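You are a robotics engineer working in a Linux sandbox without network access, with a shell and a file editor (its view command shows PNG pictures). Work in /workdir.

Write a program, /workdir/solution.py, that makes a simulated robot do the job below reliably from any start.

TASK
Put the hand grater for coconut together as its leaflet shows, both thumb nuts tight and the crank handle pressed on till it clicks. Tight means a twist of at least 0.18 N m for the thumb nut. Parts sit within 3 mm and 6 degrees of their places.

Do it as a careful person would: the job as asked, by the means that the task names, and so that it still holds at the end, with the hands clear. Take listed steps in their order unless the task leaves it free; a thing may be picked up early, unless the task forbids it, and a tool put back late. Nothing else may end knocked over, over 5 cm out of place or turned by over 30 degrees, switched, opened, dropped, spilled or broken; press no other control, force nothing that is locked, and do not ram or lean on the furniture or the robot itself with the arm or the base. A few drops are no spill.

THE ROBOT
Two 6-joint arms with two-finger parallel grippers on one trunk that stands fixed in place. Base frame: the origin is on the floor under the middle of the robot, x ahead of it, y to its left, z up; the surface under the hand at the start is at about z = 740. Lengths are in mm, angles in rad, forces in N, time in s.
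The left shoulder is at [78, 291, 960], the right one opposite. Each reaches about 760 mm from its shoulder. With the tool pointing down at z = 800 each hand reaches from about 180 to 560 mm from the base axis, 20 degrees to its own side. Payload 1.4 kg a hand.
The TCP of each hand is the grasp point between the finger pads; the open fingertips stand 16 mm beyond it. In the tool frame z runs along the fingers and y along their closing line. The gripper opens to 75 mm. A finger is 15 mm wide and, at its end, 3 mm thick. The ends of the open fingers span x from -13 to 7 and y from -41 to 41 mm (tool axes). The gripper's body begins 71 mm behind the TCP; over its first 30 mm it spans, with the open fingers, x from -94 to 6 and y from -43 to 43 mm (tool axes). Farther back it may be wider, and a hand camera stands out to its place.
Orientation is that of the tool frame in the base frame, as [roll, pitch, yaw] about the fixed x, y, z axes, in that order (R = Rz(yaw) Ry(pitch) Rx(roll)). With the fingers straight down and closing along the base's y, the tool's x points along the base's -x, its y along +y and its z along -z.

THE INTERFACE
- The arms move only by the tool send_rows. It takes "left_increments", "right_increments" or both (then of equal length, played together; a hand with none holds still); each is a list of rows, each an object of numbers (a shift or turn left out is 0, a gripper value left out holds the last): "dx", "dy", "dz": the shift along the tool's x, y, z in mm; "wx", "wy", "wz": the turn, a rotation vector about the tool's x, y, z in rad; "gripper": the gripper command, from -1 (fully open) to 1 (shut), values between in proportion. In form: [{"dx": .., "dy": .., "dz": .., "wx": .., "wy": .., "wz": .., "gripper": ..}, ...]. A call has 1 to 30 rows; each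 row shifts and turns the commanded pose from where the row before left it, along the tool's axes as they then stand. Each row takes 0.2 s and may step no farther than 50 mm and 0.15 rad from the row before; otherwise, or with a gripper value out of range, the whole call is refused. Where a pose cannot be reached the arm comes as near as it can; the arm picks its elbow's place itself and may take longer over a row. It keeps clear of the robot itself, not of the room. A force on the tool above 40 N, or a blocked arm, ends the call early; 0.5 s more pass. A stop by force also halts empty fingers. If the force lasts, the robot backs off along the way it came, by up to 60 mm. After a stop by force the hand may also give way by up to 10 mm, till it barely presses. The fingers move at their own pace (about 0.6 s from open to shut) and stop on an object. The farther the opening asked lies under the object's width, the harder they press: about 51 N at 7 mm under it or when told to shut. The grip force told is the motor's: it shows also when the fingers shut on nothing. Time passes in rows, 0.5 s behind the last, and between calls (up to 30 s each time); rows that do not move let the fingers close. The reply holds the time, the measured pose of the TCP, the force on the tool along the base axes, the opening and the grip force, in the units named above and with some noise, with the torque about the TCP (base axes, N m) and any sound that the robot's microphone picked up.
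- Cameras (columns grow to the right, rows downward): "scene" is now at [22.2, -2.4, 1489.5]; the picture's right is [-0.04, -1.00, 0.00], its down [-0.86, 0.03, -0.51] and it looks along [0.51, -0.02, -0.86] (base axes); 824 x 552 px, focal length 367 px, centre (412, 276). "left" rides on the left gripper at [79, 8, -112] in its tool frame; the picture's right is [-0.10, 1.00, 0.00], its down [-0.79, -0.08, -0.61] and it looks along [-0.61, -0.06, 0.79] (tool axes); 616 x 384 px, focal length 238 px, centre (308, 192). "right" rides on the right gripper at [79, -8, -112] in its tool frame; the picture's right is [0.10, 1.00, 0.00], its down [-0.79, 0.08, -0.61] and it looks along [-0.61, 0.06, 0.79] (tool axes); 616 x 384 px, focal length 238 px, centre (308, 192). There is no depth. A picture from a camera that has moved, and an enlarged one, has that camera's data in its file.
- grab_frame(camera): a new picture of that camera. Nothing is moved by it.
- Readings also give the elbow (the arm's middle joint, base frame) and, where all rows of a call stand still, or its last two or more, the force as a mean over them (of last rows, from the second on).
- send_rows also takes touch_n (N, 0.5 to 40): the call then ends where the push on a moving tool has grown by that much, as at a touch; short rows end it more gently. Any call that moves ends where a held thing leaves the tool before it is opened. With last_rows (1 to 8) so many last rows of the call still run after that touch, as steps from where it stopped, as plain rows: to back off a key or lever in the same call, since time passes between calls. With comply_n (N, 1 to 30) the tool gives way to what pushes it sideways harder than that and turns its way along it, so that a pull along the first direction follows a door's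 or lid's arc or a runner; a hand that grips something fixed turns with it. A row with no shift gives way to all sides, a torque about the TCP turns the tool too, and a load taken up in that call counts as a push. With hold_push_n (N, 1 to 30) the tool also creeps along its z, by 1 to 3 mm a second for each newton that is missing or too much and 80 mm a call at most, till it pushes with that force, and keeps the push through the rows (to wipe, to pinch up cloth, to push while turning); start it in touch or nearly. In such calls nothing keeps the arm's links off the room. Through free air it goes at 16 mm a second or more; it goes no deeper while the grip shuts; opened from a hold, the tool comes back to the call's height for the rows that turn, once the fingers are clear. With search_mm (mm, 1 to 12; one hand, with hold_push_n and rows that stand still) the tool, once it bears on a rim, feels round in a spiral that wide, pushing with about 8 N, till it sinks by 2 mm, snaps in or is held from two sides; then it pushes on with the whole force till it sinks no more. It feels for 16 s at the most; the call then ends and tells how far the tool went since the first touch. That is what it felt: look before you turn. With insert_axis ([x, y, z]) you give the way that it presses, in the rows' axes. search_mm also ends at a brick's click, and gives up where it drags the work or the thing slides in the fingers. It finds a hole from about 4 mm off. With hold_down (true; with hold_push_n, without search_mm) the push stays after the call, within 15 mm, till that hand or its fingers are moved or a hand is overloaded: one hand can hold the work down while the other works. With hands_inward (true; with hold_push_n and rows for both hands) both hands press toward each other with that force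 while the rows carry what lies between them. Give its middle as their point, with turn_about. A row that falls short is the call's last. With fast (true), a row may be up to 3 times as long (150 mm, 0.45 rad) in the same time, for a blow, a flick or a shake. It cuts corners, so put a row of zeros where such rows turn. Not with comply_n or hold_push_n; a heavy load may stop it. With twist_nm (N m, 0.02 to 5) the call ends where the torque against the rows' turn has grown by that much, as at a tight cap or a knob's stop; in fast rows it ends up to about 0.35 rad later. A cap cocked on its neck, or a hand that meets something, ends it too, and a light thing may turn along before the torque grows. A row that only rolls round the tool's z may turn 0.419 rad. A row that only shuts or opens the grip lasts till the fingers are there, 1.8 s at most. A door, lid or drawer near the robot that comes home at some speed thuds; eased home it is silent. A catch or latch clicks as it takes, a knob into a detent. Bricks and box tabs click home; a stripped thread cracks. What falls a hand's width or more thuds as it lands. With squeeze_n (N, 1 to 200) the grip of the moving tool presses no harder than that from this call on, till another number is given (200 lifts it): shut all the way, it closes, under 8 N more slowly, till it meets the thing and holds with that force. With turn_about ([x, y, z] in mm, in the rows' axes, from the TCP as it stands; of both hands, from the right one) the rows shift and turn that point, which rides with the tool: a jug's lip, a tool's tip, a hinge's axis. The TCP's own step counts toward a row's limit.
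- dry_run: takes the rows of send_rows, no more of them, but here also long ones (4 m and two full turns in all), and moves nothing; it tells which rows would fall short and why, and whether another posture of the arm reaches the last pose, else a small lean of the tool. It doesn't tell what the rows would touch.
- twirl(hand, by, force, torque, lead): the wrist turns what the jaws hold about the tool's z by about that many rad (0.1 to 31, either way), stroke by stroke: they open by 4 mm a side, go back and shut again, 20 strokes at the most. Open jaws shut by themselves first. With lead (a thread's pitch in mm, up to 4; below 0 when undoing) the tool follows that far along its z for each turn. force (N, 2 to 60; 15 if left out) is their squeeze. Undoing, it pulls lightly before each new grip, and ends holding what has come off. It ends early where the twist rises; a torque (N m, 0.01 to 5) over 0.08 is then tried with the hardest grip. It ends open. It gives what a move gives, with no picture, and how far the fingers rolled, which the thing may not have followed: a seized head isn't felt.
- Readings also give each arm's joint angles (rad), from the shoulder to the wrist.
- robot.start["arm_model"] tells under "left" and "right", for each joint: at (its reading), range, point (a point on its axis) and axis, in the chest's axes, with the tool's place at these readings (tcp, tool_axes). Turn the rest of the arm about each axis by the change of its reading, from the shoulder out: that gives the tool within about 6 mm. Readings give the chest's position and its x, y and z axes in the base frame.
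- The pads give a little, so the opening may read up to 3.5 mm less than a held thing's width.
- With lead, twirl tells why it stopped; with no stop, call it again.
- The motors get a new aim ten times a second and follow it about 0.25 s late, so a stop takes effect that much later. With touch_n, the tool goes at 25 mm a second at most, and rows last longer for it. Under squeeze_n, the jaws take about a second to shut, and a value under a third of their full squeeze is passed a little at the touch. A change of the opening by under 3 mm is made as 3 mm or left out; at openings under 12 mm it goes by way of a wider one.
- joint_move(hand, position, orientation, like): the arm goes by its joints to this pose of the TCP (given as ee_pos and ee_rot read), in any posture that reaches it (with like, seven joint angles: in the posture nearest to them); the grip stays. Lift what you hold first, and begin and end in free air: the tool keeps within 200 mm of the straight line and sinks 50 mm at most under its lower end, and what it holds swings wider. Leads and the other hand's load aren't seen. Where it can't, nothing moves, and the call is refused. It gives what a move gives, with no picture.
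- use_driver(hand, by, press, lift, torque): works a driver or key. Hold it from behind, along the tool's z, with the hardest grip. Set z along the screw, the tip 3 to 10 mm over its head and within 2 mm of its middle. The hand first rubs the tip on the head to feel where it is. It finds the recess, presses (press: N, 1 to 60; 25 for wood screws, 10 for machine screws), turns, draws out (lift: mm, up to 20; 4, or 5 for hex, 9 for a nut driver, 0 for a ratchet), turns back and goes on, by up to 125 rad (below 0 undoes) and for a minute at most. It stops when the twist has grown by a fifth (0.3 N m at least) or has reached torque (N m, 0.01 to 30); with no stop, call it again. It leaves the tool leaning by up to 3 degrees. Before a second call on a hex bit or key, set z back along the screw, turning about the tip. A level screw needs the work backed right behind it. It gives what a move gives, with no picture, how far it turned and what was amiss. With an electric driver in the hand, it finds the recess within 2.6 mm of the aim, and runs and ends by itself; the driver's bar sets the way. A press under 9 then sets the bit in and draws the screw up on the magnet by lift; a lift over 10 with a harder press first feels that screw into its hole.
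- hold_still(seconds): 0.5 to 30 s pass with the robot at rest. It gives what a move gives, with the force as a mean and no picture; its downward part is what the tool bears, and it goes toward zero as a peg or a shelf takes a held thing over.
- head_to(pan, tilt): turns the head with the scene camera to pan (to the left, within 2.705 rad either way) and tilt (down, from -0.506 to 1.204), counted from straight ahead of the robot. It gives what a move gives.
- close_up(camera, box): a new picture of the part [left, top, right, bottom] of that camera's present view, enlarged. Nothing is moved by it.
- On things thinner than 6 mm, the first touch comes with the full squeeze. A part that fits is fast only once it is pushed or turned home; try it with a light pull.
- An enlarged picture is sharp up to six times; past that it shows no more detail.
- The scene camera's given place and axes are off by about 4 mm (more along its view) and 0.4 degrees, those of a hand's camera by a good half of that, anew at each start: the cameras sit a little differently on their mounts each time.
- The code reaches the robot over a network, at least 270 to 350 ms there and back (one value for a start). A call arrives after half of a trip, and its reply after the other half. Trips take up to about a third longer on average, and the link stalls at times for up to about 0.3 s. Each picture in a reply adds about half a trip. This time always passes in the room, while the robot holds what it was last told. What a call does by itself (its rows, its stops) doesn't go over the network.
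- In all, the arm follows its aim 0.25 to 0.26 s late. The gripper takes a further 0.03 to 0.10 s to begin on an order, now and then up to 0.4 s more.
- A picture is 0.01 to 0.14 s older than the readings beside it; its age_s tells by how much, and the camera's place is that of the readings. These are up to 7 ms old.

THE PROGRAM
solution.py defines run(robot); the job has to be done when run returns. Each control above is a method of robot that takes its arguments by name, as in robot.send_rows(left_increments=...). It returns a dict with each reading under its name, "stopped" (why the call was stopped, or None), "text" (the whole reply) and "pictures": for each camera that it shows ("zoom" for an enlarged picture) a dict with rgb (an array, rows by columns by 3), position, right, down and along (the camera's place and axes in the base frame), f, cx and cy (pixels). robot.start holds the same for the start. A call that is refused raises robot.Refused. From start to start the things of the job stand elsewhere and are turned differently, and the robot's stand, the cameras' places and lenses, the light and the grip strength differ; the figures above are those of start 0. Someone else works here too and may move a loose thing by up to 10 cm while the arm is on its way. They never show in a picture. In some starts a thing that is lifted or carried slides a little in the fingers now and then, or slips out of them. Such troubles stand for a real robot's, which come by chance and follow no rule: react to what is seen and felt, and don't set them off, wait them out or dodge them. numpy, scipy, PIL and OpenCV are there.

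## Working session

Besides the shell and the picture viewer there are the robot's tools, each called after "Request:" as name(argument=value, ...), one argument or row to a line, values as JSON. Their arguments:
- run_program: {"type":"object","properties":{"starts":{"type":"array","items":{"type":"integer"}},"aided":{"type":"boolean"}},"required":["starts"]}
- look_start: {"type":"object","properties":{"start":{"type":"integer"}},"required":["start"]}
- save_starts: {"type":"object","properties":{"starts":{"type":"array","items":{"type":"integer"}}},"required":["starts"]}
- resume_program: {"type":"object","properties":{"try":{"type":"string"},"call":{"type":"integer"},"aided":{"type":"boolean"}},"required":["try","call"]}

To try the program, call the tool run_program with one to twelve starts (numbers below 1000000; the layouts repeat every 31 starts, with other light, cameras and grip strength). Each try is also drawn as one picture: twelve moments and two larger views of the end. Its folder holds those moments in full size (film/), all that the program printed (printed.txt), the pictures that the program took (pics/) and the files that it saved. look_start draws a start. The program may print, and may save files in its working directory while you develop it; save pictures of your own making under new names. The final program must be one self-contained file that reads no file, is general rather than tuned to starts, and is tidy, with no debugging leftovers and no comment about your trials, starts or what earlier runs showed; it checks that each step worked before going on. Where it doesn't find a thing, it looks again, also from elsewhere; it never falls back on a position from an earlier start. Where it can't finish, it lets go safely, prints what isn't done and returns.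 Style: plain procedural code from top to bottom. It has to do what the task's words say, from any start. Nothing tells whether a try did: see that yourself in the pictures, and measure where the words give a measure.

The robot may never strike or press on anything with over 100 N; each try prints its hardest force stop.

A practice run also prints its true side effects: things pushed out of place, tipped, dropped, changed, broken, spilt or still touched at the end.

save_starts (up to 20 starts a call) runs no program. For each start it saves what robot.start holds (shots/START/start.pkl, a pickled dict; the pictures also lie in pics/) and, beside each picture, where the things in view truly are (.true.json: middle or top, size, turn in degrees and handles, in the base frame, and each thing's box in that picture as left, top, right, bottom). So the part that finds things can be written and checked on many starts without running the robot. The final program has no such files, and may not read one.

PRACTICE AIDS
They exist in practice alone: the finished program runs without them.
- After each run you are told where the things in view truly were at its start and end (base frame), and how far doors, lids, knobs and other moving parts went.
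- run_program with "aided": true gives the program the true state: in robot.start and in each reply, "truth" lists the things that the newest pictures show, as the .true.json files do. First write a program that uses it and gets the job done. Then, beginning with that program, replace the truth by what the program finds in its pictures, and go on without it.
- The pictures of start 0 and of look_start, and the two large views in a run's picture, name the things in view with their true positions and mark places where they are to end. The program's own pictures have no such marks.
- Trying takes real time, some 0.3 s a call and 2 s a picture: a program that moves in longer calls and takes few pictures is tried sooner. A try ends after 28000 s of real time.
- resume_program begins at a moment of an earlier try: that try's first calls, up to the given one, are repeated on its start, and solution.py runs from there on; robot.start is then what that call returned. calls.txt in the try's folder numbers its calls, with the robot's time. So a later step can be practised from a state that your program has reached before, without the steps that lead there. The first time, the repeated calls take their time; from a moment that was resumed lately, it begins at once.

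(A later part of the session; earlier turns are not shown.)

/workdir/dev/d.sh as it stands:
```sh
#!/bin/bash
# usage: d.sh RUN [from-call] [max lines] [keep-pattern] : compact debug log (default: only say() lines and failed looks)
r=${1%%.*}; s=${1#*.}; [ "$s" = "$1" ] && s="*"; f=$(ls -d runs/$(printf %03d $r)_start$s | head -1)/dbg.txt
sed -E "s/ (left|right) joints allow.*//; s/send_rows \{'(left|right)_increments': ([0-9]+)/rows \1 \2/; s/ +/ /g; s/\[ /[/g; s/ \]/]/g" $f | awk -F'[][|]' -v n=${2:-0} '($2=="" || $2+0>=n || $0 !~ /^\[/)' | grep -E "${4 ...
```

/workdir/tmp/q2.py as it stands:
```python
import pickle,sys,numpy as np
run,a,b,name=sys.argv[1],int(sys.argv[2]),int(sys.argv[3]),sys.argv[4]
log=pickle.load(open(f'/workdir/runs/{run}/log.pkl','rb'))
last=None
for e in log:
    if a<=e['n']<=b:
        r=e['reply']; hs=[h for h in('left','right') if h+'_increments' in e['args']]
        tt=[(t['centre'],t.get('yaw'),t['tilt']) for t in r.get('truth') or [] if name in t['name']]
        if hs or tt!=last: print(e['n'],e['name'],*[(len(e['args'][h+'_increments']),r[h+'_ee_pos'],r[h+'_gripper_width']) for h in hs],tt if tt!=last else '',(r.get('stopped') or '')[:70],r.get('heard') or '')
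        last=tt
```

```bash
cd /workdir; tail -22 runs/043_start8/dbg.txt | cut -c1-200 | grep -v "^    \^"; for s in 2 5 6 11 14 15; do echo "== $s"; grep -E "TRUTH|TOW|TROUBLE" runs/043_start$s/dbg.txt | sed -E 's/ +/ /g; s/\| (block|roller|hopper|nut|thumb|pusher|crank).*//' | cut -c1-110; done
```

```text
[156|271] send_rows {'right_increments': 4} pos [531.8  69.2 879.6] F [ 0.7  1.4 -0.1] M [0.03 0.02 0.01] w 32.9 g 0.1  right joints allow a turn about the tool's z of: [1.396, -2.618]
[157|271] look right ('block 2', 'frame') ok=False f=332 1.6s corr 0.4mm 0.10deg fra 487/77/96/0.7 hop 130/76/100/0.6 pan 268/63/99/1.2 blo1 209/77/75/0.5 blo2 133/84/13/0.2!
[157|271] TROUBLE block 2 the right camera does not find the block 2
[158|278] send_rows {'right_increments': 25} pos [ 242.5 -472.2 1024.6] F [-1.4  0.5 -1. ] M [-0.02 -0.01 -0.01] w 32.9 g 0.0  right joints allow a turn about the tool's z of: [2.094, -2.094]
[159|281] send_rows {'left_increments': 13} pos [ 378.6  109.8 1012.6] F [-0.9  0.3 -1.1] M [-0.03  0.03 -0.04] w 0.0 g 40.4  left joints allow a turn about the tool's z of: [3.84, -0.349]
[160|281] look left ('block 2',) ok=True f=724 1.3s corr 2.8mm 0.17deg fra 498/76/93/1.4 hop 331/78/89/0.6 pan 255/78/87/0.4 rol 20/82/65/0.6 blo2 272/79/91/0.7
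[160|281] Traceback (most recent call last):
  File "<string>", line 4, in guarded
  File "/workdir/src/m9_run.py", line 125, in run
    persist(step, name)
    ~~~~~~~^^^^^^^^^^^^
  File "<string>", line 3, in persist
  File "/workdir/src/m9_run.py", line 79, in persist
    return step(name)
  File "/workdir/src/m8a_tow.py", line 129, in fit_block
    if not np.isfinite(put_costs(GRIPS['block'], block_goals(), HANDS)).any():
                       ~~~~~~~~~^^^^^^^^^^^^^^^^^^^^^^^^^^^^^^^^^^^^^^
  File "/workdir/src/m6_plan.py", line 87, in put_costs
    put = np.array([goal.T for goal in goals])[:, None] @ np.array([grip.T for grip in grips])
          ~~~~~~~~~~~~~~~~~~~~~~~~~~~~~~~~~~~~~~~~~~~~~~^~~~~~~~~~~~~~~~~~~~~~~~~~~~~~~~~~~~~~
ValueError: matmul: Input operand 1 has a mismatch in its core dimension 0, with gufunc signature (n?,k),(k,m?)->(n?,m?) (size 4 is different from 1)

== 2
[55|71] TRUTH frame [545.0, 36.0, 812.0] 175.0
[100|155] TROUBLE pan the pan is not in the middle
[121|192] TRUTH frame [545.0, 36.0, 812.0] 175.0 | pan [-1. -0.09 36. ] y0 t0
[149|242] TRUTH frame [545.0, 36.0, 812.0] 175.0 | pan [-1. -0.09 36. ] y0 t0 
[149|242] TOW right [-75. 0. 0.] ['roller'] [-60. -51.29 110.47 -1.7 1.7 0.79] 2.1 596.0099070169547 527.32174
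[170|285] TOW right [-75. 0. 0.] [] [-60. -51.29 110.47 -1.7 1.7 0.79] 2.1 596.047148728419 527.3506131803623
[191|321] TOW left [-15. 30. 0.] [] [-60. 48.71 113.53 1.7 -1.7 0.79] 1.0 558.1906226012491 531.9037032071094
[257|446] TRUTH frame [478.0, 43.0, 812.0] 170.0 | pan [-3.94 -0.69 36. ] y0 t0 
[286|504] TRUTH frame [478.0, 43.0, 812.0] 170.0 | pan [-3.94 -0.69 36. ] y0 t0 
[286|504] TOW left [-45. 60. 0.] ['hopper'] [-60. 49. 113.73 1.58 -1.58 0.91] 1.5 537.9911499095472 473.638392
[307|538] TOW left [-45. 45. 0.] [] [-60. 49. 113.73 1.58 -1.58 0.91] 1.8 537.7474566710212 478.7401759179627
[353|615] TRUTH frame [440.0, 84.0, 812.0] 171.0 | pan [-4.11 0.36 36. ] y0 t0 
[430|872] TRUTH frame [440.0, 84.0, 812.0] 171.0 | pan [-4.11 0.36 36. ] y0 t0 
[537|1192] TRUTH frame [440.0, 84.0, 812.0] 171.0 | pan [-4.11 0.36 36. ] y0 t0 
[562|1240] TRUTH frame [440.0, 84.0, 812.0] 171.0 | pan [-4.11 0.36 36. ] y0 t0 
[590|1291] TRUTH frame [440.0, 84.0, 812.0] 171.0 | pan [-4.11 0.36 36. ] y0 t0 
== 5
[66|83] TRUTH frame [534.0, -2.0, 812.0] -98.0
[118|191] TRUTH frame [534.0, -2.0, 812.0] -98.0 | pan [ 0.85 1.13 36. ] y-1 t0
[171|290] TRUTH frame [534.0, -2.0, 812.0] -98.0 | pan [ 0.85 1.13 36. ] y-1 t0 
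[198|344] TRUTH frame [534.0, -2.0, 812.0] -98.0 | pan [ 0.85 1.13 36. ] y-1 t0 
[231|408] TRUTH frame [534.0, -2.0, 812.0] -98.0 | pan [ 0.85 1.13 36. ] y-1 t0 
[231|408] TOW left [-105. 0. 0.] ['nut 2'] [-60. 51. 110.27 1.58 1.58 -0.91] 1.6 568.6951027286074 474.3968071
[252|448] TOW left [-105. 0. 0.] [] [-60. 51. 110.27 1.58 1.58 -0.91] 1.6 568.8920123669858 474.607874791151
[301|539] TRUTH frame [446.0, -8.0, 812.0] -103.0 | pan [ 0.75 1.2 36. ] y-2 t0 
[379|802] TRUTH frame [446.0, -8.0, 812.0] -103.0 | pan [-0.22 0.97 36. ] y-2 t0 
[476|1111] TRUTH frame [446.0, -8.0, 812.0] -103.0 | pan [ 0.75 1.2 36. ] y-2 t0 
[501|1156] TRUTH frame [446.0, -8.0, 812.0] -103.0 | pan [ 0.75 1.2 36. ] y-2 t0 
[530|1211] TRUTH frame [446.0, -8.0, 812.0] -103.0 | pan [ 0.75 1.2 36. ] y-2 t0 
== 6
[54|74] TRUTH frame [547.0, 63.0, 812.0] -87.0
[103|172] TRUTH frame [547.0, 63.0, 812.0] -87.0 | pan [-0. 0. 36.] y179 t0
[107|178] TROUBLE block 1 the left camera does not find the block 1
[155|276] TRUTH frame [547.0, 63.0, 812.0] -87.0 | pan [-0. 0. 36.] y179 t0 
[204|359] TRUTH frame [547.0, 63.0, 812.0] -87.0 | pan [-0. 0. 36.] y179 t0 
[232|411] TRUTH frame [547.0, 63.0, 812.0] -87.0 | pan [-0. 0. 36.] y179 t0 
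[232|411] TOW right [-165. -15. 0.] [] [-60. 51.53 110.71 1.82 1.82 -0.66] 3.2 612.5974036446298 479.207987801
[284|509] TRUTH frame [399.0, 48.0, 812.0] -93.0 | pan [-1.89 -2.1 36. ] y178 t0 
[363|776] TRUTH frame [399.0, 48.0, 812.0] -93.0 | pan [-1.89 -2.1 36. ] y178 t0 
[451|1059] TRUTH frame [399.0, 48.0, 812.0] -93.0 | pan [-1.89 -2.1 36. ] y178 t0 
[498|1144] TRUTH frame [399.0, 49.0, 812.0] -93.0 | pan [-0.89 -2.05 36. ] y178 t0 
[524|1190] TRUTH frame [399.0, 49.0, 812.0] -93.0 | pan [-0.89 -2.05 36. ] y178 t0 
== 11
[58|79] TRUTH frame [555.0, 57.0, 812.0] -92.0
[120|208] TROUBLE pan the pan is not in the middle
[149|265] TRUTH frame [555.0, 57.0, 812.0] -92.0 | pan [ 0.03 -1. 36. ] y181 t0
[175|311] TRUTH frame [555.0, 57.0, 812.0] -92.0 | pan [ 0.03 -1. 36. ] y181 t0 
[209|389] TRUTH frame [555.0, 57.0, 812.0] -92.0 | pan [ 0.03 -1. 36. ] y181 t0 
[238|448] TRUTH frame [555.0, 57.0, 812.0] -92.0 | pan [ 0.03 -1. 36. ] y181 t0 
[238|448] TOW left [-150. -30. 0.] ['crank'] [-60. 51. 110.27 1.58 1.58 -0.91] 1.6 618.8851538738774 473.97684
[260|489] TOW left [-150. -30. 0.] [] [-60. 51. 110.27 1.58 1.58 -0.91] 1.6 618.8269618493254 473.910440682748
[309|576] TRUTH frame [421.0, 19.0, 812.0] -96.0 | pan [-0.99 -0.1 36. ] y179 t0 
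[408|891] TRUTH frame [421.0, 19.0, 812.0] -96.0 | pan [-0.99 -0.1 36. ] y179 t0 
[487|1160] TRUTH frame [421.0, 19.0, 812.0] -96.0 | pan [-0.99 -0.1 36. ] y179 t0 
[515|1212] TRUTH frame [421.0, 19.0, 812.0] -96.0 | pan [-0.99 -0.1 36. ] y179 t0 
[545|1265] TRUTH frame [421.0, 19.0, 812.0] -96.0 | pan [-0.99 -0.1 36. ] y179 t0 
== 14
[61|83] TRUTH frame [482.0, 214.0, 812.0] -94.0
[110|184] TRUTH frame [482.0, 214.0, 812.0] -94.0 | pan [ 0.07 -1. 36. ] y179 t0
[136|229] TRUTH frame [482.0, 214.0, 812.0] -94.0 | pan [ 0.07 -1. 36. ] y179 t0 
[164|278] TRUTH frame [482.0, 214.0, 812.0] -94.0 | pan [ 0.07 -1. 36. ] y179 t0 
[192|329] TRUTH frame [482.0, 214.0, 812.0] -94.0 | pan [ 0.07 -1. 36. ] y179 t0 
[220|380] TRUTH frame [482.0, 214.0, 812.0] -94.0 | pan [ 0.07 -1. 36. ] y179 t0 
[296|649] TRUTH frame [482.0, 214.0, 812.0] -94.0 | pan [ 0.07 -1. 36. ] y179 t0 
[391|950] TRUTH frame [482.0, 214.0, 812.0] -94.0 | pan [ 0.07 -1. 36. ] y179 t0 
[442|1056] TRUTH frame [482.0, 214.0, 812.0] -94.0 | pan [ 0.07 -1. 36. ] y179 t0 
[472|1107] TRUTH frame [482.0, 214.0, 812.0] -94.0 | pan [ 0.07 -1. 36. ] y179 t0 
== 15
[54|68] TRUTH frame [556.0, 45.0, 812.0] -88.0
[111|175] TRUTH frame [556.0, 45.0, 812.0] -88.0 | pan [ 0. 0. 36.] y180 t0
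[161|264] TRUTH frame [556.0, 45.0, 812.0] -88.0 | pan [ 0. 0. 36.] y180 t0 
[165|270] TROUBLE block 2 the left camera does not find the block 2
[229|369] TRUTH frame [556.0, 45.0, 812.0] -88.0 | pan [ 0. 0. 36.] y180 t0 
[261|426] TRUTH frame [556.0, 45.0, 812.0] -88.0 | pan [ 0. 0. 36.] y180 t0 
[261|426] TOW right [-180. 0. 0.] ['nut 2'] [-60. 51.73 111. 1.93 1.93 -0.52] 3.8 625.8442829615555 474.621736
[282|462] TOW right [-180. 0. 0.] [] [-60. 51.73 111. 1.93 1.93 -0.52] 3.8 625.8379146864296 474.6085322619065
[338|559] TRUTH frame [397.0, 40.0, 812.0] -97.0 | pan [-0.87 -1.11 36. ] y178 t0 
[422|823] TRUTH frame [397.0, 40.0, 812.0] -97.0 | pan [-0.87 -1.11 36. ] y178 t0 
[533|1146] TRUTH frame [397.0, 40.0, 812.0] -97.0 | pan [-0.87 -1.11 36. ] y178 t0 
[608|1278] TRUTH frame [397.0, 40.0, 812.0] -97.0 | pan [-0.87 -1.11 36. ] y178 t0 
[641|1337] TRUTH frame [397.0, 40.0, 812.0] -97.0 | pan [-0.87 -1.11 36. ] y178 t0 
```

```bash
cd /workdir && for s in 2 6 15; do dev/d.sh 43.$s 0 32 "\] tow |TOW" | cut -c1-150; done; python tmp/q2.py 043_start2 174 192 pan | cut -c1-150;  python tmp/q2.py 043_start6 238 258 pan | cut -c1-150
```

```text
[149|242] TOW right [-75. 0. 0.] ['roller'] [-60. -51.29 110.47 -1.7 1.7 0.79] 2.1 596.0099070169547 527.3217469049351
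[170|285] TOW right [-75. 0. 0.] [] [-60. -51.29 110.47 -1.7 1.7 0.79] 2.1 596.047148728419 527.3506131803623
[181|309] tow [-11.54 0.33 0.] 8.0 [0. 0. 1.11 1.32 0.01 -1.3] ([540.0, 31.0, 812.0], 173.0, 0)
[182|310] tow [-20.03 -1.6 0.] 9.015280801736058 [0. 0. 0.82 0.6 0.2 -2.48] ([533.0, 28.0, 812.0], 171.0, 0)
[183|311] tow [-28.49 -3.62 0.] 10.395363851416278 [0. 0. -0.35 0.41 0.49 -2.73] ([526.0, 25.0, 812.0], 171.0, 0)
[184|312] tow [-37.91 -5.13 0.] 11.787039544481868 [0. 0. -0.23 0.04 0.51 -3.54] ([518.0, 23.0, 812.0], 170.0, 0)
[185|314] tow [-47.07 -6.19 0.] 13.074048469636015 [0. 0. -0.34 -0.05 0.79 -3.18] ([509.0, 21.0, 812.0], 170.0, 0)
[186|315] tow [-57.53 -6.11 0.] 14.40364111358372 [0. 0. -0.23 -0.37 1.05 -3.18] ([499.0, 21.0, 812.0], 170.0, 0)
[187|316] tow [-68.61 -3.7 0.] 15.57519664037654 [0. 0. -0.01 -0.38 1.38 -2.93] ([489.0, 22.0, 812.0], 169.0, 0)
[191|321] TOW left [-15. 30. 0.] [] [-60. 48.71 113.53 1.7 -1.7 0.79] 1.0 558.1906226012491 531.9037032071094
[202|345] tow [-3.15 8.14 0.] 8.000000000000004 [0. 0. 1.37 -0.8 0.09 0.84] ([486.0, 27.0, 812.0], 170.0, 0)
[203|346] tow [-6.83 15.75 0.] 9.357720473371447 [0. 0. 1. -0.94 0.17 0.85] ([483.0, 35.0, 812.0], 170.0, 0)
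[204|347] tow [-9.89 22.75 0.] 10.74453359468749 [0. 0. 0.83 -0.73 0.26 0.79] ([479.0, 41.0, 812.0], 170.0, 0)
[205|348] tow [-11.31 24.42 0.] 11.804051014239402 [0. 0. 0.59 -0.79 0.47 0.65] ([478.0, 43.0, 812.0], 170.0, 0)
[286|504] TOW left [-45. 60. 0.] ['hopper'] [-60. 49. 113.73 1.58 -1.58 0.91] 1.5 537.9911499095472 473.63839207182275
[307|538] TOW left [-45. 45. 0.] [] [-60. 49. 113.73 1.58 -1.58 0.91] 1.8 537.7474566710212 478.7401759179627
[317|557] tow [-5.97 8.56 0.] 11.999999999999996 [0. 0. 1.27 -0.16 0.1 0.84] ([473.0, 50.0, 812.0], 171.0, 0)
[318|558] tow [-11.86 16.02 0.] 13.167461259807554 [0. 0. 0.88 -0.18 0.22 0.91] ([467.0, 57.0, 812.0], 171.0, 0)
[319|559] tow [-20.18 25.41 0.] 14.439315738206886 [0. 0. 0.75 -0.05 0.26 0.59] ([459.0, 66.0, 812.0], 171.0, 0)
[320|561] tow [-30.35 34.44 0.] 15.345951440285106 [0. 0. 0.98 -0.04 0.3 0.86] ([449.0, 75.0, 812.0], 171.0, 0)
[321|562] tow [-39.63 42.44 0.] 16.11715991824439 [0. 0. 0.51 0.13 0.55 1.09] ([441.0, 83.0, 812.0], 171.0, 0)
[232|411] TOW right [-165. -15. 0.] [] [-60. 51.53 110.71 1.82 1.82 -0.66] 3.2 612.5974036446298 479.20798780173874
[243|438] tow [-9.65 1.48 0.] 12.0 [0. 0. 0.18 0.62 -1.45 -0.04] ([543.0, 61.0, 812.0], -87.0, 0)
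[244|439] tow [-20.07 -1.11 0.] 13.262489475061294 [0. 0. -0.49 0.68 -1.61 -1.73] ([536.0, 58.0, 812.0], -90.0, 0)
[245|441] tow [-32.38 -3.59 0.] 14.386375842583163 [0. 0. -0.08 0.81 -1.45 -2.35] ([525.0, 55.0, 812.0], -91.0, 0)
[246|442] tow [-43.6 -6.01 0.] 15.287411832783494 [0. 0. 0.03 1.15 -1.4 -3.12] ([515.0, 52.0, 812.0], -92.0, 0)
[247|443] tow [-58.52 -8.66 0.] 16.321502404205017 [0. 0. -0.21 1.06 -0.84 -2.99] ([500.0, 51.0, 812.0], -92.0, 0)
[248|445] tow [-73.89 -11.03 0.] 16.912556076280637 [0. 0. -0. 1.31 -0.79 -3.5] ([486.0, 48.0, 812.0], -93.0, 0)
[249|446] tow [-90.28 -13.18 0.] 17.45483099670621 [0. 0. -0.29 1.4 -0.56 -3.71] ([470.0, 47.0, 812.0], -94.0, 0)
[250|447] tow [-108.11 -15.02 0.] 17.87809858169833 [0. 0. 0.03 1.46 -0.27 -3.67] ([453.0, 46.0, 812.0], -94.0, 0)
[251|449] tow [-126.87 -16.64 0.] 18.133739029682225 [0. 0. -0.16 1.42 -0.04 -3.36] ([434.0, 46.0, 812.0], -93.0, 0)
[252|450] tow [-144.47 -17.31 0.] 18.28326326921895 [0. 0. 0.29 1.65 -0.37 -3.36] ([417.0, 46.0, 812.0], -94.0, 0)
[253|451] tow [-161.85 -15.39 0.] 18.575711621878252 [0. 0. 0.61 1.89 -0.31 -3.14] ([399.0, 48.0, 812.0], -93.0, 0)
[261|426] TOW right [-180. 0. 0.] ['nut 2'] [-60. 51.73 111. 1.93 1.93 -0.52] 3.8 625.8442829615555 474.62173651413576
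[282|462] TOW right [-180. 0. 0.] [] [-60. 51.73 111. 1.93 1.93 -0.52] 3.8 625.8379146864296 474.60853226190653
[293|485] tow [-11.26 3.8 0.] 12.0 [0. 0. 1.39 1.19 -1.63 -0.35] ([553.0, 43.0, 812.0], -89.0, 0)
[294|486] tow [-22.36 3.04 0.] 13.048439695644667 [0. 0. 1.23 1.14 -1.96 -2.74] ([545.0, 40.0, 812.0], -92.0, 0)
[295|487] tow [-31.44 1.92 0.] 14.114876785410143 [0. 0. 0.41 1.32 -1.88 -3.51] ([538.0, 38.0, 812.0], -93.0, 0)
[296|489] tow [-41.11 1.48 0.] 15.423223879416563 [0. 0. 0.98 1.57 -1.64 -4.21] ([531.0, 36.0, 812.0], -95.0, 0)
[297|490] tow [-52.64 0.67 0.] 16.66175423219221 [0. 0. 0.66 1.87 -1.44 -5.05] ([520.0, 35.0, 812.0], -96.0, 0)
[298|491] tow [-69.93 -0.56 0.] 17.678006878870335 [0. 0. 0.89 1.67 -0.32 -4.96] ([504.0, 34.0, 812.0], -96.0, 0)
[299|492] tow [-83. -1.01 0.] 18.002113703925144 [0. 0. 0.81 2.19 -0.82 -5.75] ([493.0, 32.0, 812.0], -98.0, 0)
[300|493] tow [-100.84 -1.44 0.] 18.8338922070458 [0. 0. 0.65 1.7 -0.04 -5.14] ([475.0, 33.0, 812.0], -98.0, 0)
[301|495] tow [-122.56 -1.4 0.] 19.093655448834824 [0. 0. 0.25 1.53 0.22 -4.6] ([453.0, 36.0, 812.0], -97.0, 0)
[302|496] tow [-140.04 -1.88 0.] 18.88713404443844 [0. 0. 0.83 2.04 -0.09 -5.15] ([436.0, 35.0, 812.0], -98.0, 0)
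[303|497] tow [-158.18 -1.34 0.] 19.191738951008592 [0. 0. 0.74 1.94 0.24 -5.04] ([419.0, 36.0, 812.0], -98.0, 0)
[304|498] tow [-179.2 -0.04 0.] 19.414970929299137 [0. 0. 0.96 1.58 0.55 -4.73] ([397.0, 40.0, 812.0], -97.0, 0)
174 send_rows (3, [474.1, -61.4, 890.7], 36.0) [([546.0, 36.0, 776.0], 175.0, 0), ([438.0, -315.0, 757.0], -87.0, 0)]  
176 send_rows (9, [479.1, -55.6, 879.8], 36.0)   
178 send_rows (13, [480.7, -16.3, 845.8], 36.0)   
179 send_rows (1, [480.2, -16.4, 845.7], 15.8)   
181 send_rows (6, [469.0, -16.1, 846.7], 15.8) [([541.0, 32.0, 776.0], 173.0, 0), ([438.0, -315.0, 757.0], -87.0, 0)]  
182 send_rows (2, [460.6, -18.2, 846.5], 16.1) [([534.0, 28.0, 776.0], 171.0, 0), ([438.0, -315.0, 757.0], -87.0, 0)]  
183 send_rows (2, [452.2, -20.4, 845.5], 15.8) [([528.0, 26.0, 776.0], 171.0, 0), ([438.0, -315.0, 757.0], -87.0, 0)]  
184 send_rows (2, [442.9, -22.1, 845.7], 15.8) [([520.0, 23.0, 776.0], 170.0, 0), ([438.0, -315.0, 757.0], -87.0, 0)]  
185 send_rows (2, [433.8, -23.4, 845.8], 16.1) [([512.0, 22.0, 776.0], 170.0, 0), ([438.0, -315.0, 757.0], -87.0, 0)]  
186 send_rows (2, [423.4, -23.6, 846.1], 16.1) [([503.0, 22.0, 776.0], 169.0, 0), ([438.0, -315.0, 757.0], -87.0, 0)]  
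187 send_rows (2, [412.4, -21.5, 846.5], 16.1) [([493.0, 23.0, 776.0], 169.0, 0), ([438.0, -315.0, 757.0], -87.0, 0)]  
188 send_rows (7, [419.4, -23.4, 845.9], 16.1)   
189 send_rows (1, [415.3, -22.5, 847.0], 36.0)   
190 send_rows (4, [408.2, -53.7, 873.8], 36.0)   
192 send_rows (20, [217.5, -465.0, 1023.2], 36.0)   
238 send_rows (9, [470.2, -1.0, 892.9], 36.0) [([547.0, 63.0, 776.0], 92.0, 0), ([438.0, -315.0, 757.0], -87.0, 0)]  
240 send_rows (13, [502.8, 1.9, 852.7], 36.0)   
241 send_rows (1, [503.5, 2.9, 853.0], 15.9)   
243 send_rows (5, [494.0, 4.9, 853.2], 16.1) [([543.0, 62.0, 776.0], 91.0, 0), ([438.0, -315.0, 757.0], -87.0, 0)]  
244 send_rows (2, [483.6, 2.9, 852.6], 16.1) [([536.0, 58.0, 776.0], 89.0, 0), ([438.0, -315.0, 757.0], -87.0, 0)]  
245 send_rows (2, [471.3, 1.1, 853.0], 16.1) [([525.0, 56.0, 776.0], 87.0, 0), ([438.0, -315.0, 757.0], -87.0, 0)]  
246 send_rows (2, [460.1, -0.7, 853.1], 16.3) [([516.0, 53.0, 776.0], 86.0, 0), ([438.0, -315.0, 757.0], -87.0, 0)]  
247 send_rows (2, [445.2, -2.5, 852.8], 16.3) [([501.0, 51.0, 776.0], 86.0, 0), ([438.0, -315.0, 757.0], -87.0, 0)]  
248 send_rows (2, [429.9, -4.0, 853.0], 16.3) [([486.0, 49.0, 776.0], 85.0, 0), ([438.0, -315.0, 757.0], -87.0, 0)]  
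249 send_rows (2, [413.6, -5.2, 852.7], 16.5) [([470.0, 48.0, 776.0], 84.0, 0), ([438.0, -315.0, 757.0], -87.0, 0)]  
250 send_rows (2, [395.9, -6.0, 853.0], 16.6) [([452.0, 47.0, 776.0], 84.0, 0), ([438.0, -315.0, 757.0], -87.0, 0)]  
251 send_rows (2, [377.3, -6.5, 852.8], 16.5) [([433.0, 47.0, 776.0], 85.0, 0), ([438.0, -315.0, 757.0], -87.0, 0)]  
252 send_rows (2, [359.9, -6.1, 853.3], 16.6) [([416.0, 47.0, 776.0], 84.0, 0), ([438.0, -315.0, 757.0], -87.0, 0)]  
253 send_rows (2, [342.9, -3.1, 853.7], 16.6) [([397.0, 50.0, 776.0], 85.0, 0), ([438.0, -315.0, 757.0], -87.0, 0)]  
254 send_rows (5, [347.1, -5.6, 853.8], 16.5)   
255 send_rows (1, [345.2, -6.1, 852.7], 35.5)   
256 send_rows (4, [315.0, -5.2, 883.5], 35.5)   
258 send_rows (21, [165.3, -465.5, 1014.5], 35.5)   
```

```bash
cd /workdir; wc -l src/*; ls runs | tail -12
```

```text
    28 src/m0_head.py
   133 src/m1_geometry.py
    75 src/m2_parts.py
   211 src/m3_arms.py
   192 src/m4_vision.py
   256 src/m5_motion.py
   207 src/m6_plan.py
   281 src/m6a_find.py
   244 src/m7_handle.py
   308 src/m8_steps.py
   137 src/m8a_tow.py
   131 src/m9_run.py
  2203 total
039_start2
040_start12
041_start12
042_start12
043_start11
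043_start14
043_start15
043_start2
043_start3
043_start5
043_start6
043_start8
```

```bash
cd /workdir; cat src/m8_steps.py
```

```text
# ---------------------------------------------------------------- the catch pan

def pan_goals():
    """The gripper is too wide for the walls, so the pan is set down short, if need be with its far end raised."""
    goals = [goal_on('frame', S @ pose((0, -72, 22.5), (pitch * DEG, 0, 0)) @ pose((0, 72 - short, 0)) @ turn,
                     S[:3, :3] @ (0, -45, 120), pitch / 25 + short / 100)
             for S in HALF_TURNS for turn in HALF_TURNS for short in (30, 36, 44, 53) for pitch in (0, 8, 15)]
    others = obstacles(['pan', 'frame'])
    return [goal for goal in goals if room_for(SHAPES['pan'], goal.T, others) > 3]


def nudge_plan(ends):
    """A hand and a pose, on the pan, in which shut fingers press on its floor while the pan has these poses."""
    things, best = obstacles(['pan']), None
    for y in (0, 15, -15, 30, -30):
        for tip in grips_at((0, y, 0), (1, 0, 0), 0, 0, tilts=range(-45, 46, 5), beyond=16, cost=abs(y) / 60):
            tip.T = shifted(tip.T, UP * (3 - apply(tip.T, gripper_shape(0).corners)[:, 2].min()))
            for hand in HANDS:
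                cost = tip.cost + strain(hand, [S @ T for S in ends for T in (tip.T, backed(tip.T, 50))])
                if cost < (best.cost if best else np.inf):
                    cost += sum(crowding([shifted(S @ tip.T, UP * 8), backed(S @ tip.T, 50)], 0, things + [(SHAPES['pan'], S)])
                                for S in ends)
                    if cost < (best.cost if best else np.inf):
                        best = Bag(hand=hand, T=tip.T, cost=cost)
    return best


def pan_home():
    return pose((0, 0, 18)) @ HALF_TURNS[int(relative('pan')[0, 0] < 0)]


def note_pan(shift, mm, ridge):
    """Note the pan anew, shifted on the frame: with one end on the ridge at that side (1 or -1), or flat (0)."""
    T = inv(where('frame')) @ shifted(where('pan'), shift)
    y = ridge * max(ridge * T[1, 3], 2.5) if ridge else np.clip(T[1, 3], -2, 2)
    tilt = 4.5 / (132 - min(abs(y), 60)) * ridge
    T = pose((T[0, 3], y, 18 + 65 * abs(tilt)), (tilt, 0, 0)) @ pose(w=(0, 0, np.arctan2(T[1, 0], T[0, 0])))
    note('pan', 'frame', T, spread((min(mm, 2.5), mm if ridge else 1.5, .2), (.003, .003, .025)))


def pan_ridge():
    """The side at which the pan is seen to lie on a ridge, or 0."""
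    lean = relative('pan')[1, 2]
    return -np.sign(lean) * (abs(lean) > .55 * DEG)


def nudge_pan(force=3.5):
    """Press on the pan's floor, draw the pan off the ridge and up to the other one, then to the middle."""
    plan, home = nudge_plan([where('pan'), where('frame') @ pan_home()]), goal_on('frame', pan_home(), UP)
    if not plan:
        raise Trouble('no hand reaches into the pan')
    hand = plan.hand
    say('nudge', hand, plan.cost, untwist(plan.T))
    park(other(hand))

    def tip():
        return where('frame') @ shifted(home.pose, miss('pan', home)[0]) @ plan.T

    def way_home():
        return where('frame')[:3, :3] @ (miss('pan', home)[0] * (-1, -1, 0))

    approach(hand, backed(tip(), 50), 0)
    must_see(hand, 'pan', 'frame')
    ease_in_air(hand, shifted(tip(), UP * 8), step=15.)
    must_see(hand, 'pan', 'frame')
    ease(hand, tip(), -UP * force, step=5.)
    look(hand, 'pan', 'frame')
    turned, friction = tool(hand)[:3, :3].T, 2.
    for _ in range(12):
        way, ridge, before = way_home(), pan_ridge(), tool(hand)[:3, 3]
        say('pan', rel('pan'), 'friction', friction, 'tip', (inv(where('pan')) @ tool(hand))[:3, 3])
        if norm(way) < 1. and not ridge:
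            break
        last = ridge and norm(way) < 22
        step = way - where('frame')[:3, 1] * ridge * 9 if last else way * min(1, 25 / norm(way), 1 - 8 * abs(ridge) / norm(way))
        ease(hand, axes(*turned, before + step), unit(step) * friction - UP * force, step=5.)
        moved = (tool(hand)[:3, 3] - before) * (1, 1, 0)
        note_pan(moved, 1 + .3 * norm(moved), 0 if last else ridge)
        look(hand, 'pan', 'frame')
        if not last:
            friction = np.clip(friction + np.clip(.25 * (step - way + way_home()) @ unit(step), -.6, .6), 0, 4)
    here = axes(*turned, tool(hand)[:3, 3])
    ease(hand, here, shake=.7)
    slide(hand, shifted(here, UP * 20), step=8.)
    note_pan(0, 1.5, pan_ridge())
    must_see(hand, 'pan', 'frame')
    say('pan', rel('pan'))
    slide(hand, backed(tip(), 50))


def pan_is_home():
    off, turned = miss('pan', goal_on('frame', pan_home(), UP))
    return norm(off[:2]) < 2.2 and abs(turned[2]) < 4 * DEG and not pan_ridge()


def fit_pan(_):
    if now.parts['pan'].on == 'table' and not nudge_plan([where('frame') @ pose((0, 0, 18))]):
        draw_near()
    if now.parts['pan'].on != 'frame':
        plan = fetch('pan', pan_goals)
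        put_in(plan.hand, plan.goal, 1.2, 1., near=2.5)
        let_go(plan.hand, 'frame')
        note_pan(0, 2.5, np.sign(relative('pan')[1, 3]))
        must_see(plan.hand, 'pan', 'frame')
    nudge_pan()
    if not pan_is_home():
        raise Trouble('the pan is not in the middle')


# ---------------------------------------------------------------- blocks, roller, hopper and pusher

def seat(name, goals, deg=1., near=1.2):
    """Put a part in from above, let it go and see that it stays there."""
    plan = fetch(name, goals)
    put_in(plan.hand, plan.goal, .8, deg, near=near)
    let_go(plan.hand, 'frame')
    must_see(plan.hand, name, 'frame')
    off, turned = miss(name, plan.goal)
    say('seated', name, off, turned / DEG)
    if abs(off[2]) > near + 1:
        raise Trouble(f'the {name} is not down in its place')
    note(name, 'frame', inv(where('frame')) @ where(plan.goal.on) @ plan.goal.pose, spread(.7, .01))


def free_sides(kind):
    """The ends of the frame that still lack a block, or a nut, as half turns."""
    taken = [np.sign(relative(n)[0, 3]) for n, part in now.parts.items() if kind_of(n) == kind and part.on == 'frame']
    return [S for S in HALF_TURNS if np.sign(S[0, 0]) not in taken]


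def block_goals():
    return [goal_on('frame', S @ pose((60, 0, 82)) @ turn, UP * 68) for S in free_sides('block') for turn in HALF_TURNS]


def roller_goals():
    """The long end goes to a side at which the crank can be pressed on."""
    goals = []
    for S in HALF_TURNS:
        cost = min(crank_cost(S), 20)
        goals += [goal_on('frame', S @ pose((0, 0, 100)) @ turn, UP * 62, cost) for turn in spins((1, 0, 0), 15)]
    return [goal for goal in goals if goal.cost < min(g.cost for g in goals) + 1.1]


def hopper_goals():
    return [goal_on('frame', S @ pose((0, 0, 128)), UP * 40) for S in HALF_TURNS]


def pusher_goals():
    return [goal_on('hopper', S @ pose((0, 0, 5.5)), UP * 64) for S in HALF_TURNS]


# ---------------------------------------------------------------- the thumb nuts

NUT_LOOSE, NUT_TIGHT, PITCH = 137., 130.4, 1.


def nut_goals():
    return [goal_on('frame', S @ pose((60, 55, NUT_LOOSE)) @ turn, UP * 30) for S in free_sides('nut') for turn in spins(UP, 15)]


def stroke_plan(stud, things):
    """The hand, the grip and the arc of angles with which a nut at the pose stud is turned fastest, or None."""
    best, angles = None, np.arange(0, 720, 5)
    turns = stud @ np.array(spins(UP, 5))
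    for tilt in range(-70, 31, 10):
        grip = grips_at((0, 0, 22.5), (0, 1, 0), 26.8, 42, tilts=[tilt], beyond=7)[0]
        T, clear = turns @ grip.T, {}
        for hand in HANDS:
            good = strain(hand, [T, shifted(T, UP * 8), backed(T, 25)]) < .95
            if best and good.sum() * 5 <= best.worth:
                continue
            for k in np.flatnonzero(good):
                if k not in clear:
                    clear[k] = hand_room(T[k], grip.opening, things) > 3
                good[k] = clear[k]
            run = 0
            for angle, fine in zip(angles, np.tile(good, 2)):
                run = run + 5 if fine else 0
                worth = min(run - 5, 150) * (1 - abs(tilt) / 250)
                if worth > (best.worth if best else 15):
                    best = Bag(hand=hand, grip=grip, first=angle, last=angle - min(run - 5, 150), worth=worth)
    return best


def tighten(name):
    """Turn a nut down its stud stroke by stroke, till it is seen to be seated and withstands a firm twist."""
    place = relative(name)[:3, 3]
    place = np.array([60 * np.sign(place[0]), 55 * np.sign(place[0]), np.clip(place[2], NUT_TIGHT, NUT_LOOSE)])
    note(name, 'frame', pose(place), spread((.5, .5, 1.5), .005))
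    plan = stroke_plan(where('frame') @ pose((*place[:2], NUT_TIGHT)), obstacles([name]))
    if not plan:
        raise Trouble(f'no hand can turn the {name}')
    say('STROKES', plan.hand, plan.first, plan.last, untwist(plan.grip.T))
    hand = plan.hand

    def at(angle):
        return where('frame') @ pose(relative(name)[:3, 3], UP * angle * DEG) @ plan.grip.T

    def arc(start, end, step, push=None):
        count = int(abs(end - start) / step) + 2
        return [now.order[hand]] + [order_for(hand, at(angle), push) for angle in np.linspace(start, end, count)[1:29]]

    park(other(hand))
    approach(hand, backed(at(plan.first), 25), plan.grip.opening)
    must_see(hand, name, 'frame')
    turned, unseen, resisted, stuck = 0., np.inf, False, 0
    while turned < 12 * 360 and stuck < 5:
        if unseen > 280 or resisted:
            ease_in_air(hand, at(plan.first), step=12.)
            doubt_more('frame', flat_spread(where('frame'), 1.5, .015))
            must_see(hand, name, 'frame')
            unseen = 0
        final = resisted and relative(name)[2, 3] < NUT_TIGHT + 3
        if final:
            resisted = play(hand, arc(plan.first, max(plan.last, plan.first - 55), 2.), 0, 'torque', twist_nm=.4, squeeze_n=35)
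        else:
            stroke = arc(plan.first, plan.last, 8., -UP * 1.5 * (relative(name)[2, 3] > NUT_LOOSE - 1.5))
            resisted = play(hand, stroke, 0, 'torque', twist_nm=.25, squeeze_n=20)
        if abs(opening_of(hand) - plan.grip.width) > 4:
            raise Trouble(f'the fingers did not close well on the {name}')
        R = where('frame')[:3, :3].T @ tool(hand)[:3, :3] @ plan.grip.T[:3, :3].T
        by = (plan.first - np.arctan2(R[1, 0], R[0, 0]) / DEG + 30) % 360 - 30
        if resisted: say('stroke', round(turned), round(by), final, resisted, rel(name)[2], now.reply[hand + '_torque'])
        if final and resisted:
            set_grip(hand, plan.grip.opening)
            return slide(hand, backed(tool(hand), 25), step=10.)
        turned, unseen, stuck = turned + by, unseen + by, stuck + 1 if by < 10 else 0
        now.parts[name].pose[2, 3] -= min(PITCH * by / 360, relative(name)[2, 3] - NUT_TIGHT)
        doubt_more(name, spread((0, 0, by / 150), 0))
        play(hand, arc(plan.first - by, plan.first, 8.), plan.grip.opening)
    raise Trouble(f'the {name} does not get tight')


def fit_nut(name):
    if now.parts[name].on != 'frame':
        plan = fetch(name, nut_goals)
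        put_in(plan.hand, plan.goal, .8, 1.5, pushes=(1, 2, 3), near=2.5)
        let_go(plan.hand, 'frame')
    tighten(name)


# ---------------------------------------------------------------- the crank

CRANK_LOOSE, CRANK_HOME = 88., 86.5


def crank_side():
    return HALF_TURNS[int(relative('roller')[0, 0] < 0)]


def crank_zone(S):
    return footprint(Bag(corners=box(70, 175, -75, 75, 0, 1).corners), where('frame') @ S)


def pusher_in_way(S):
    return (crank_zone(S) & footprint(SHAPES['pusher'], where('pusher'))).any()


def crank_goals(S=None):
    """The crank slides freely up to here; S is the half turn that leads to the roller's long end."""
    S = crank_side() if S is None else S
    goals = [goal_on('frame', S @ pose((CRANK_LOOSE, 0, 100)) @ turn, S[:3, :3] @ (40, 0, 0), (1 - turn[2, 2]) / 3, push=25.)
             for turn in spins((1, 0, 0), 15)]
    return [goal for goal in goals if min(room_for(SHAPES['crank'], shifted(goal.T, goal.above * k), []) for k in (0, 1)) > 4]


def crank_cost(S):
    """What it will cost to press the crank on at that end of the frame."""
    goals, grips = crank_goals(S), GRIPS['crank']
    things = [(SHAPES[kind], where('frame') @ pose(p)) for kind, p in (
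        ('frame', (0, 0, 0)), ('hopper', (0, 0, 128)), ('nut', (60, 55, NUT_TIGHT)), ('nut', (-60, -55, NUT_TIGHT)))]
    costs = put_costs(grips, goals, HANDS).min(0)
    for k, g in zip(*np.unravel_index(np.argsort(costs, axis=None)[:40], costs.shape)):
        cost = costs[k, g] + crowding(put_poses(goals[k], grips[g]), grips[g].width + 10, things)
        if cost < np.inf:
            return cost + (0 if choose('crank', goals) else 1) + pusher_in_way(S)
    return np.inf


def press_home(hand, goal):
    """Press the held crank on in short pushes, each firmer than the last, till it clicks."""
    now.heard = ''
    for force in (22, 23.5, 25, 27, 29):
        rest, firm, peak = [order_for(hand, aim(hand, goal), toward(goal) * f) for f in (2, 16, force)]
        rise = paced([now.order[hand], firm], 20.) + [firm] + paced([firm, peak], 20.) + [peak] * 2
        play(hand, rise + paced([peak, rest], 30.), ends_by='blocked')
        say('pressed', force, now.heard)
        if 'snap' in now.heard or 'click' in now.heard:
            return
        doubt_more('frame', flat_spread(where('frame'), 3, .01))
        doubt_more('crank', grip_spread(relative('crank'), 1, .02))
        must_see(hand, 'crank', 'frame')
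    raise Trouble('the crank does not click')


def fit_crank(_):
    if pusher_in_way(crank_side()):
        move_aside('pusher', crank_zone(crank_side()))
    plan = fetch('crank', crank_goals)
    put_in(plan.hand, plan.goal, 1., 1., pushes=(3, 6), near=2.5)
    press_home(plan.hand, plan.goal)
    doubt_more('frame', flat_spread(where('frame'), 2, .01))
    look(plan.hand, 'crank', 'frame')
    now.heard = ''
    let_go(plan.hand, 'frame')
    note('crank', 'frame', crank_side() @ pose((CRANK_HOME, 0, 100)), spread(1.5, (.2, .02, .02)))
    if 'thud' in now.heard:
        must_see(plan.hand, 'crank')
```

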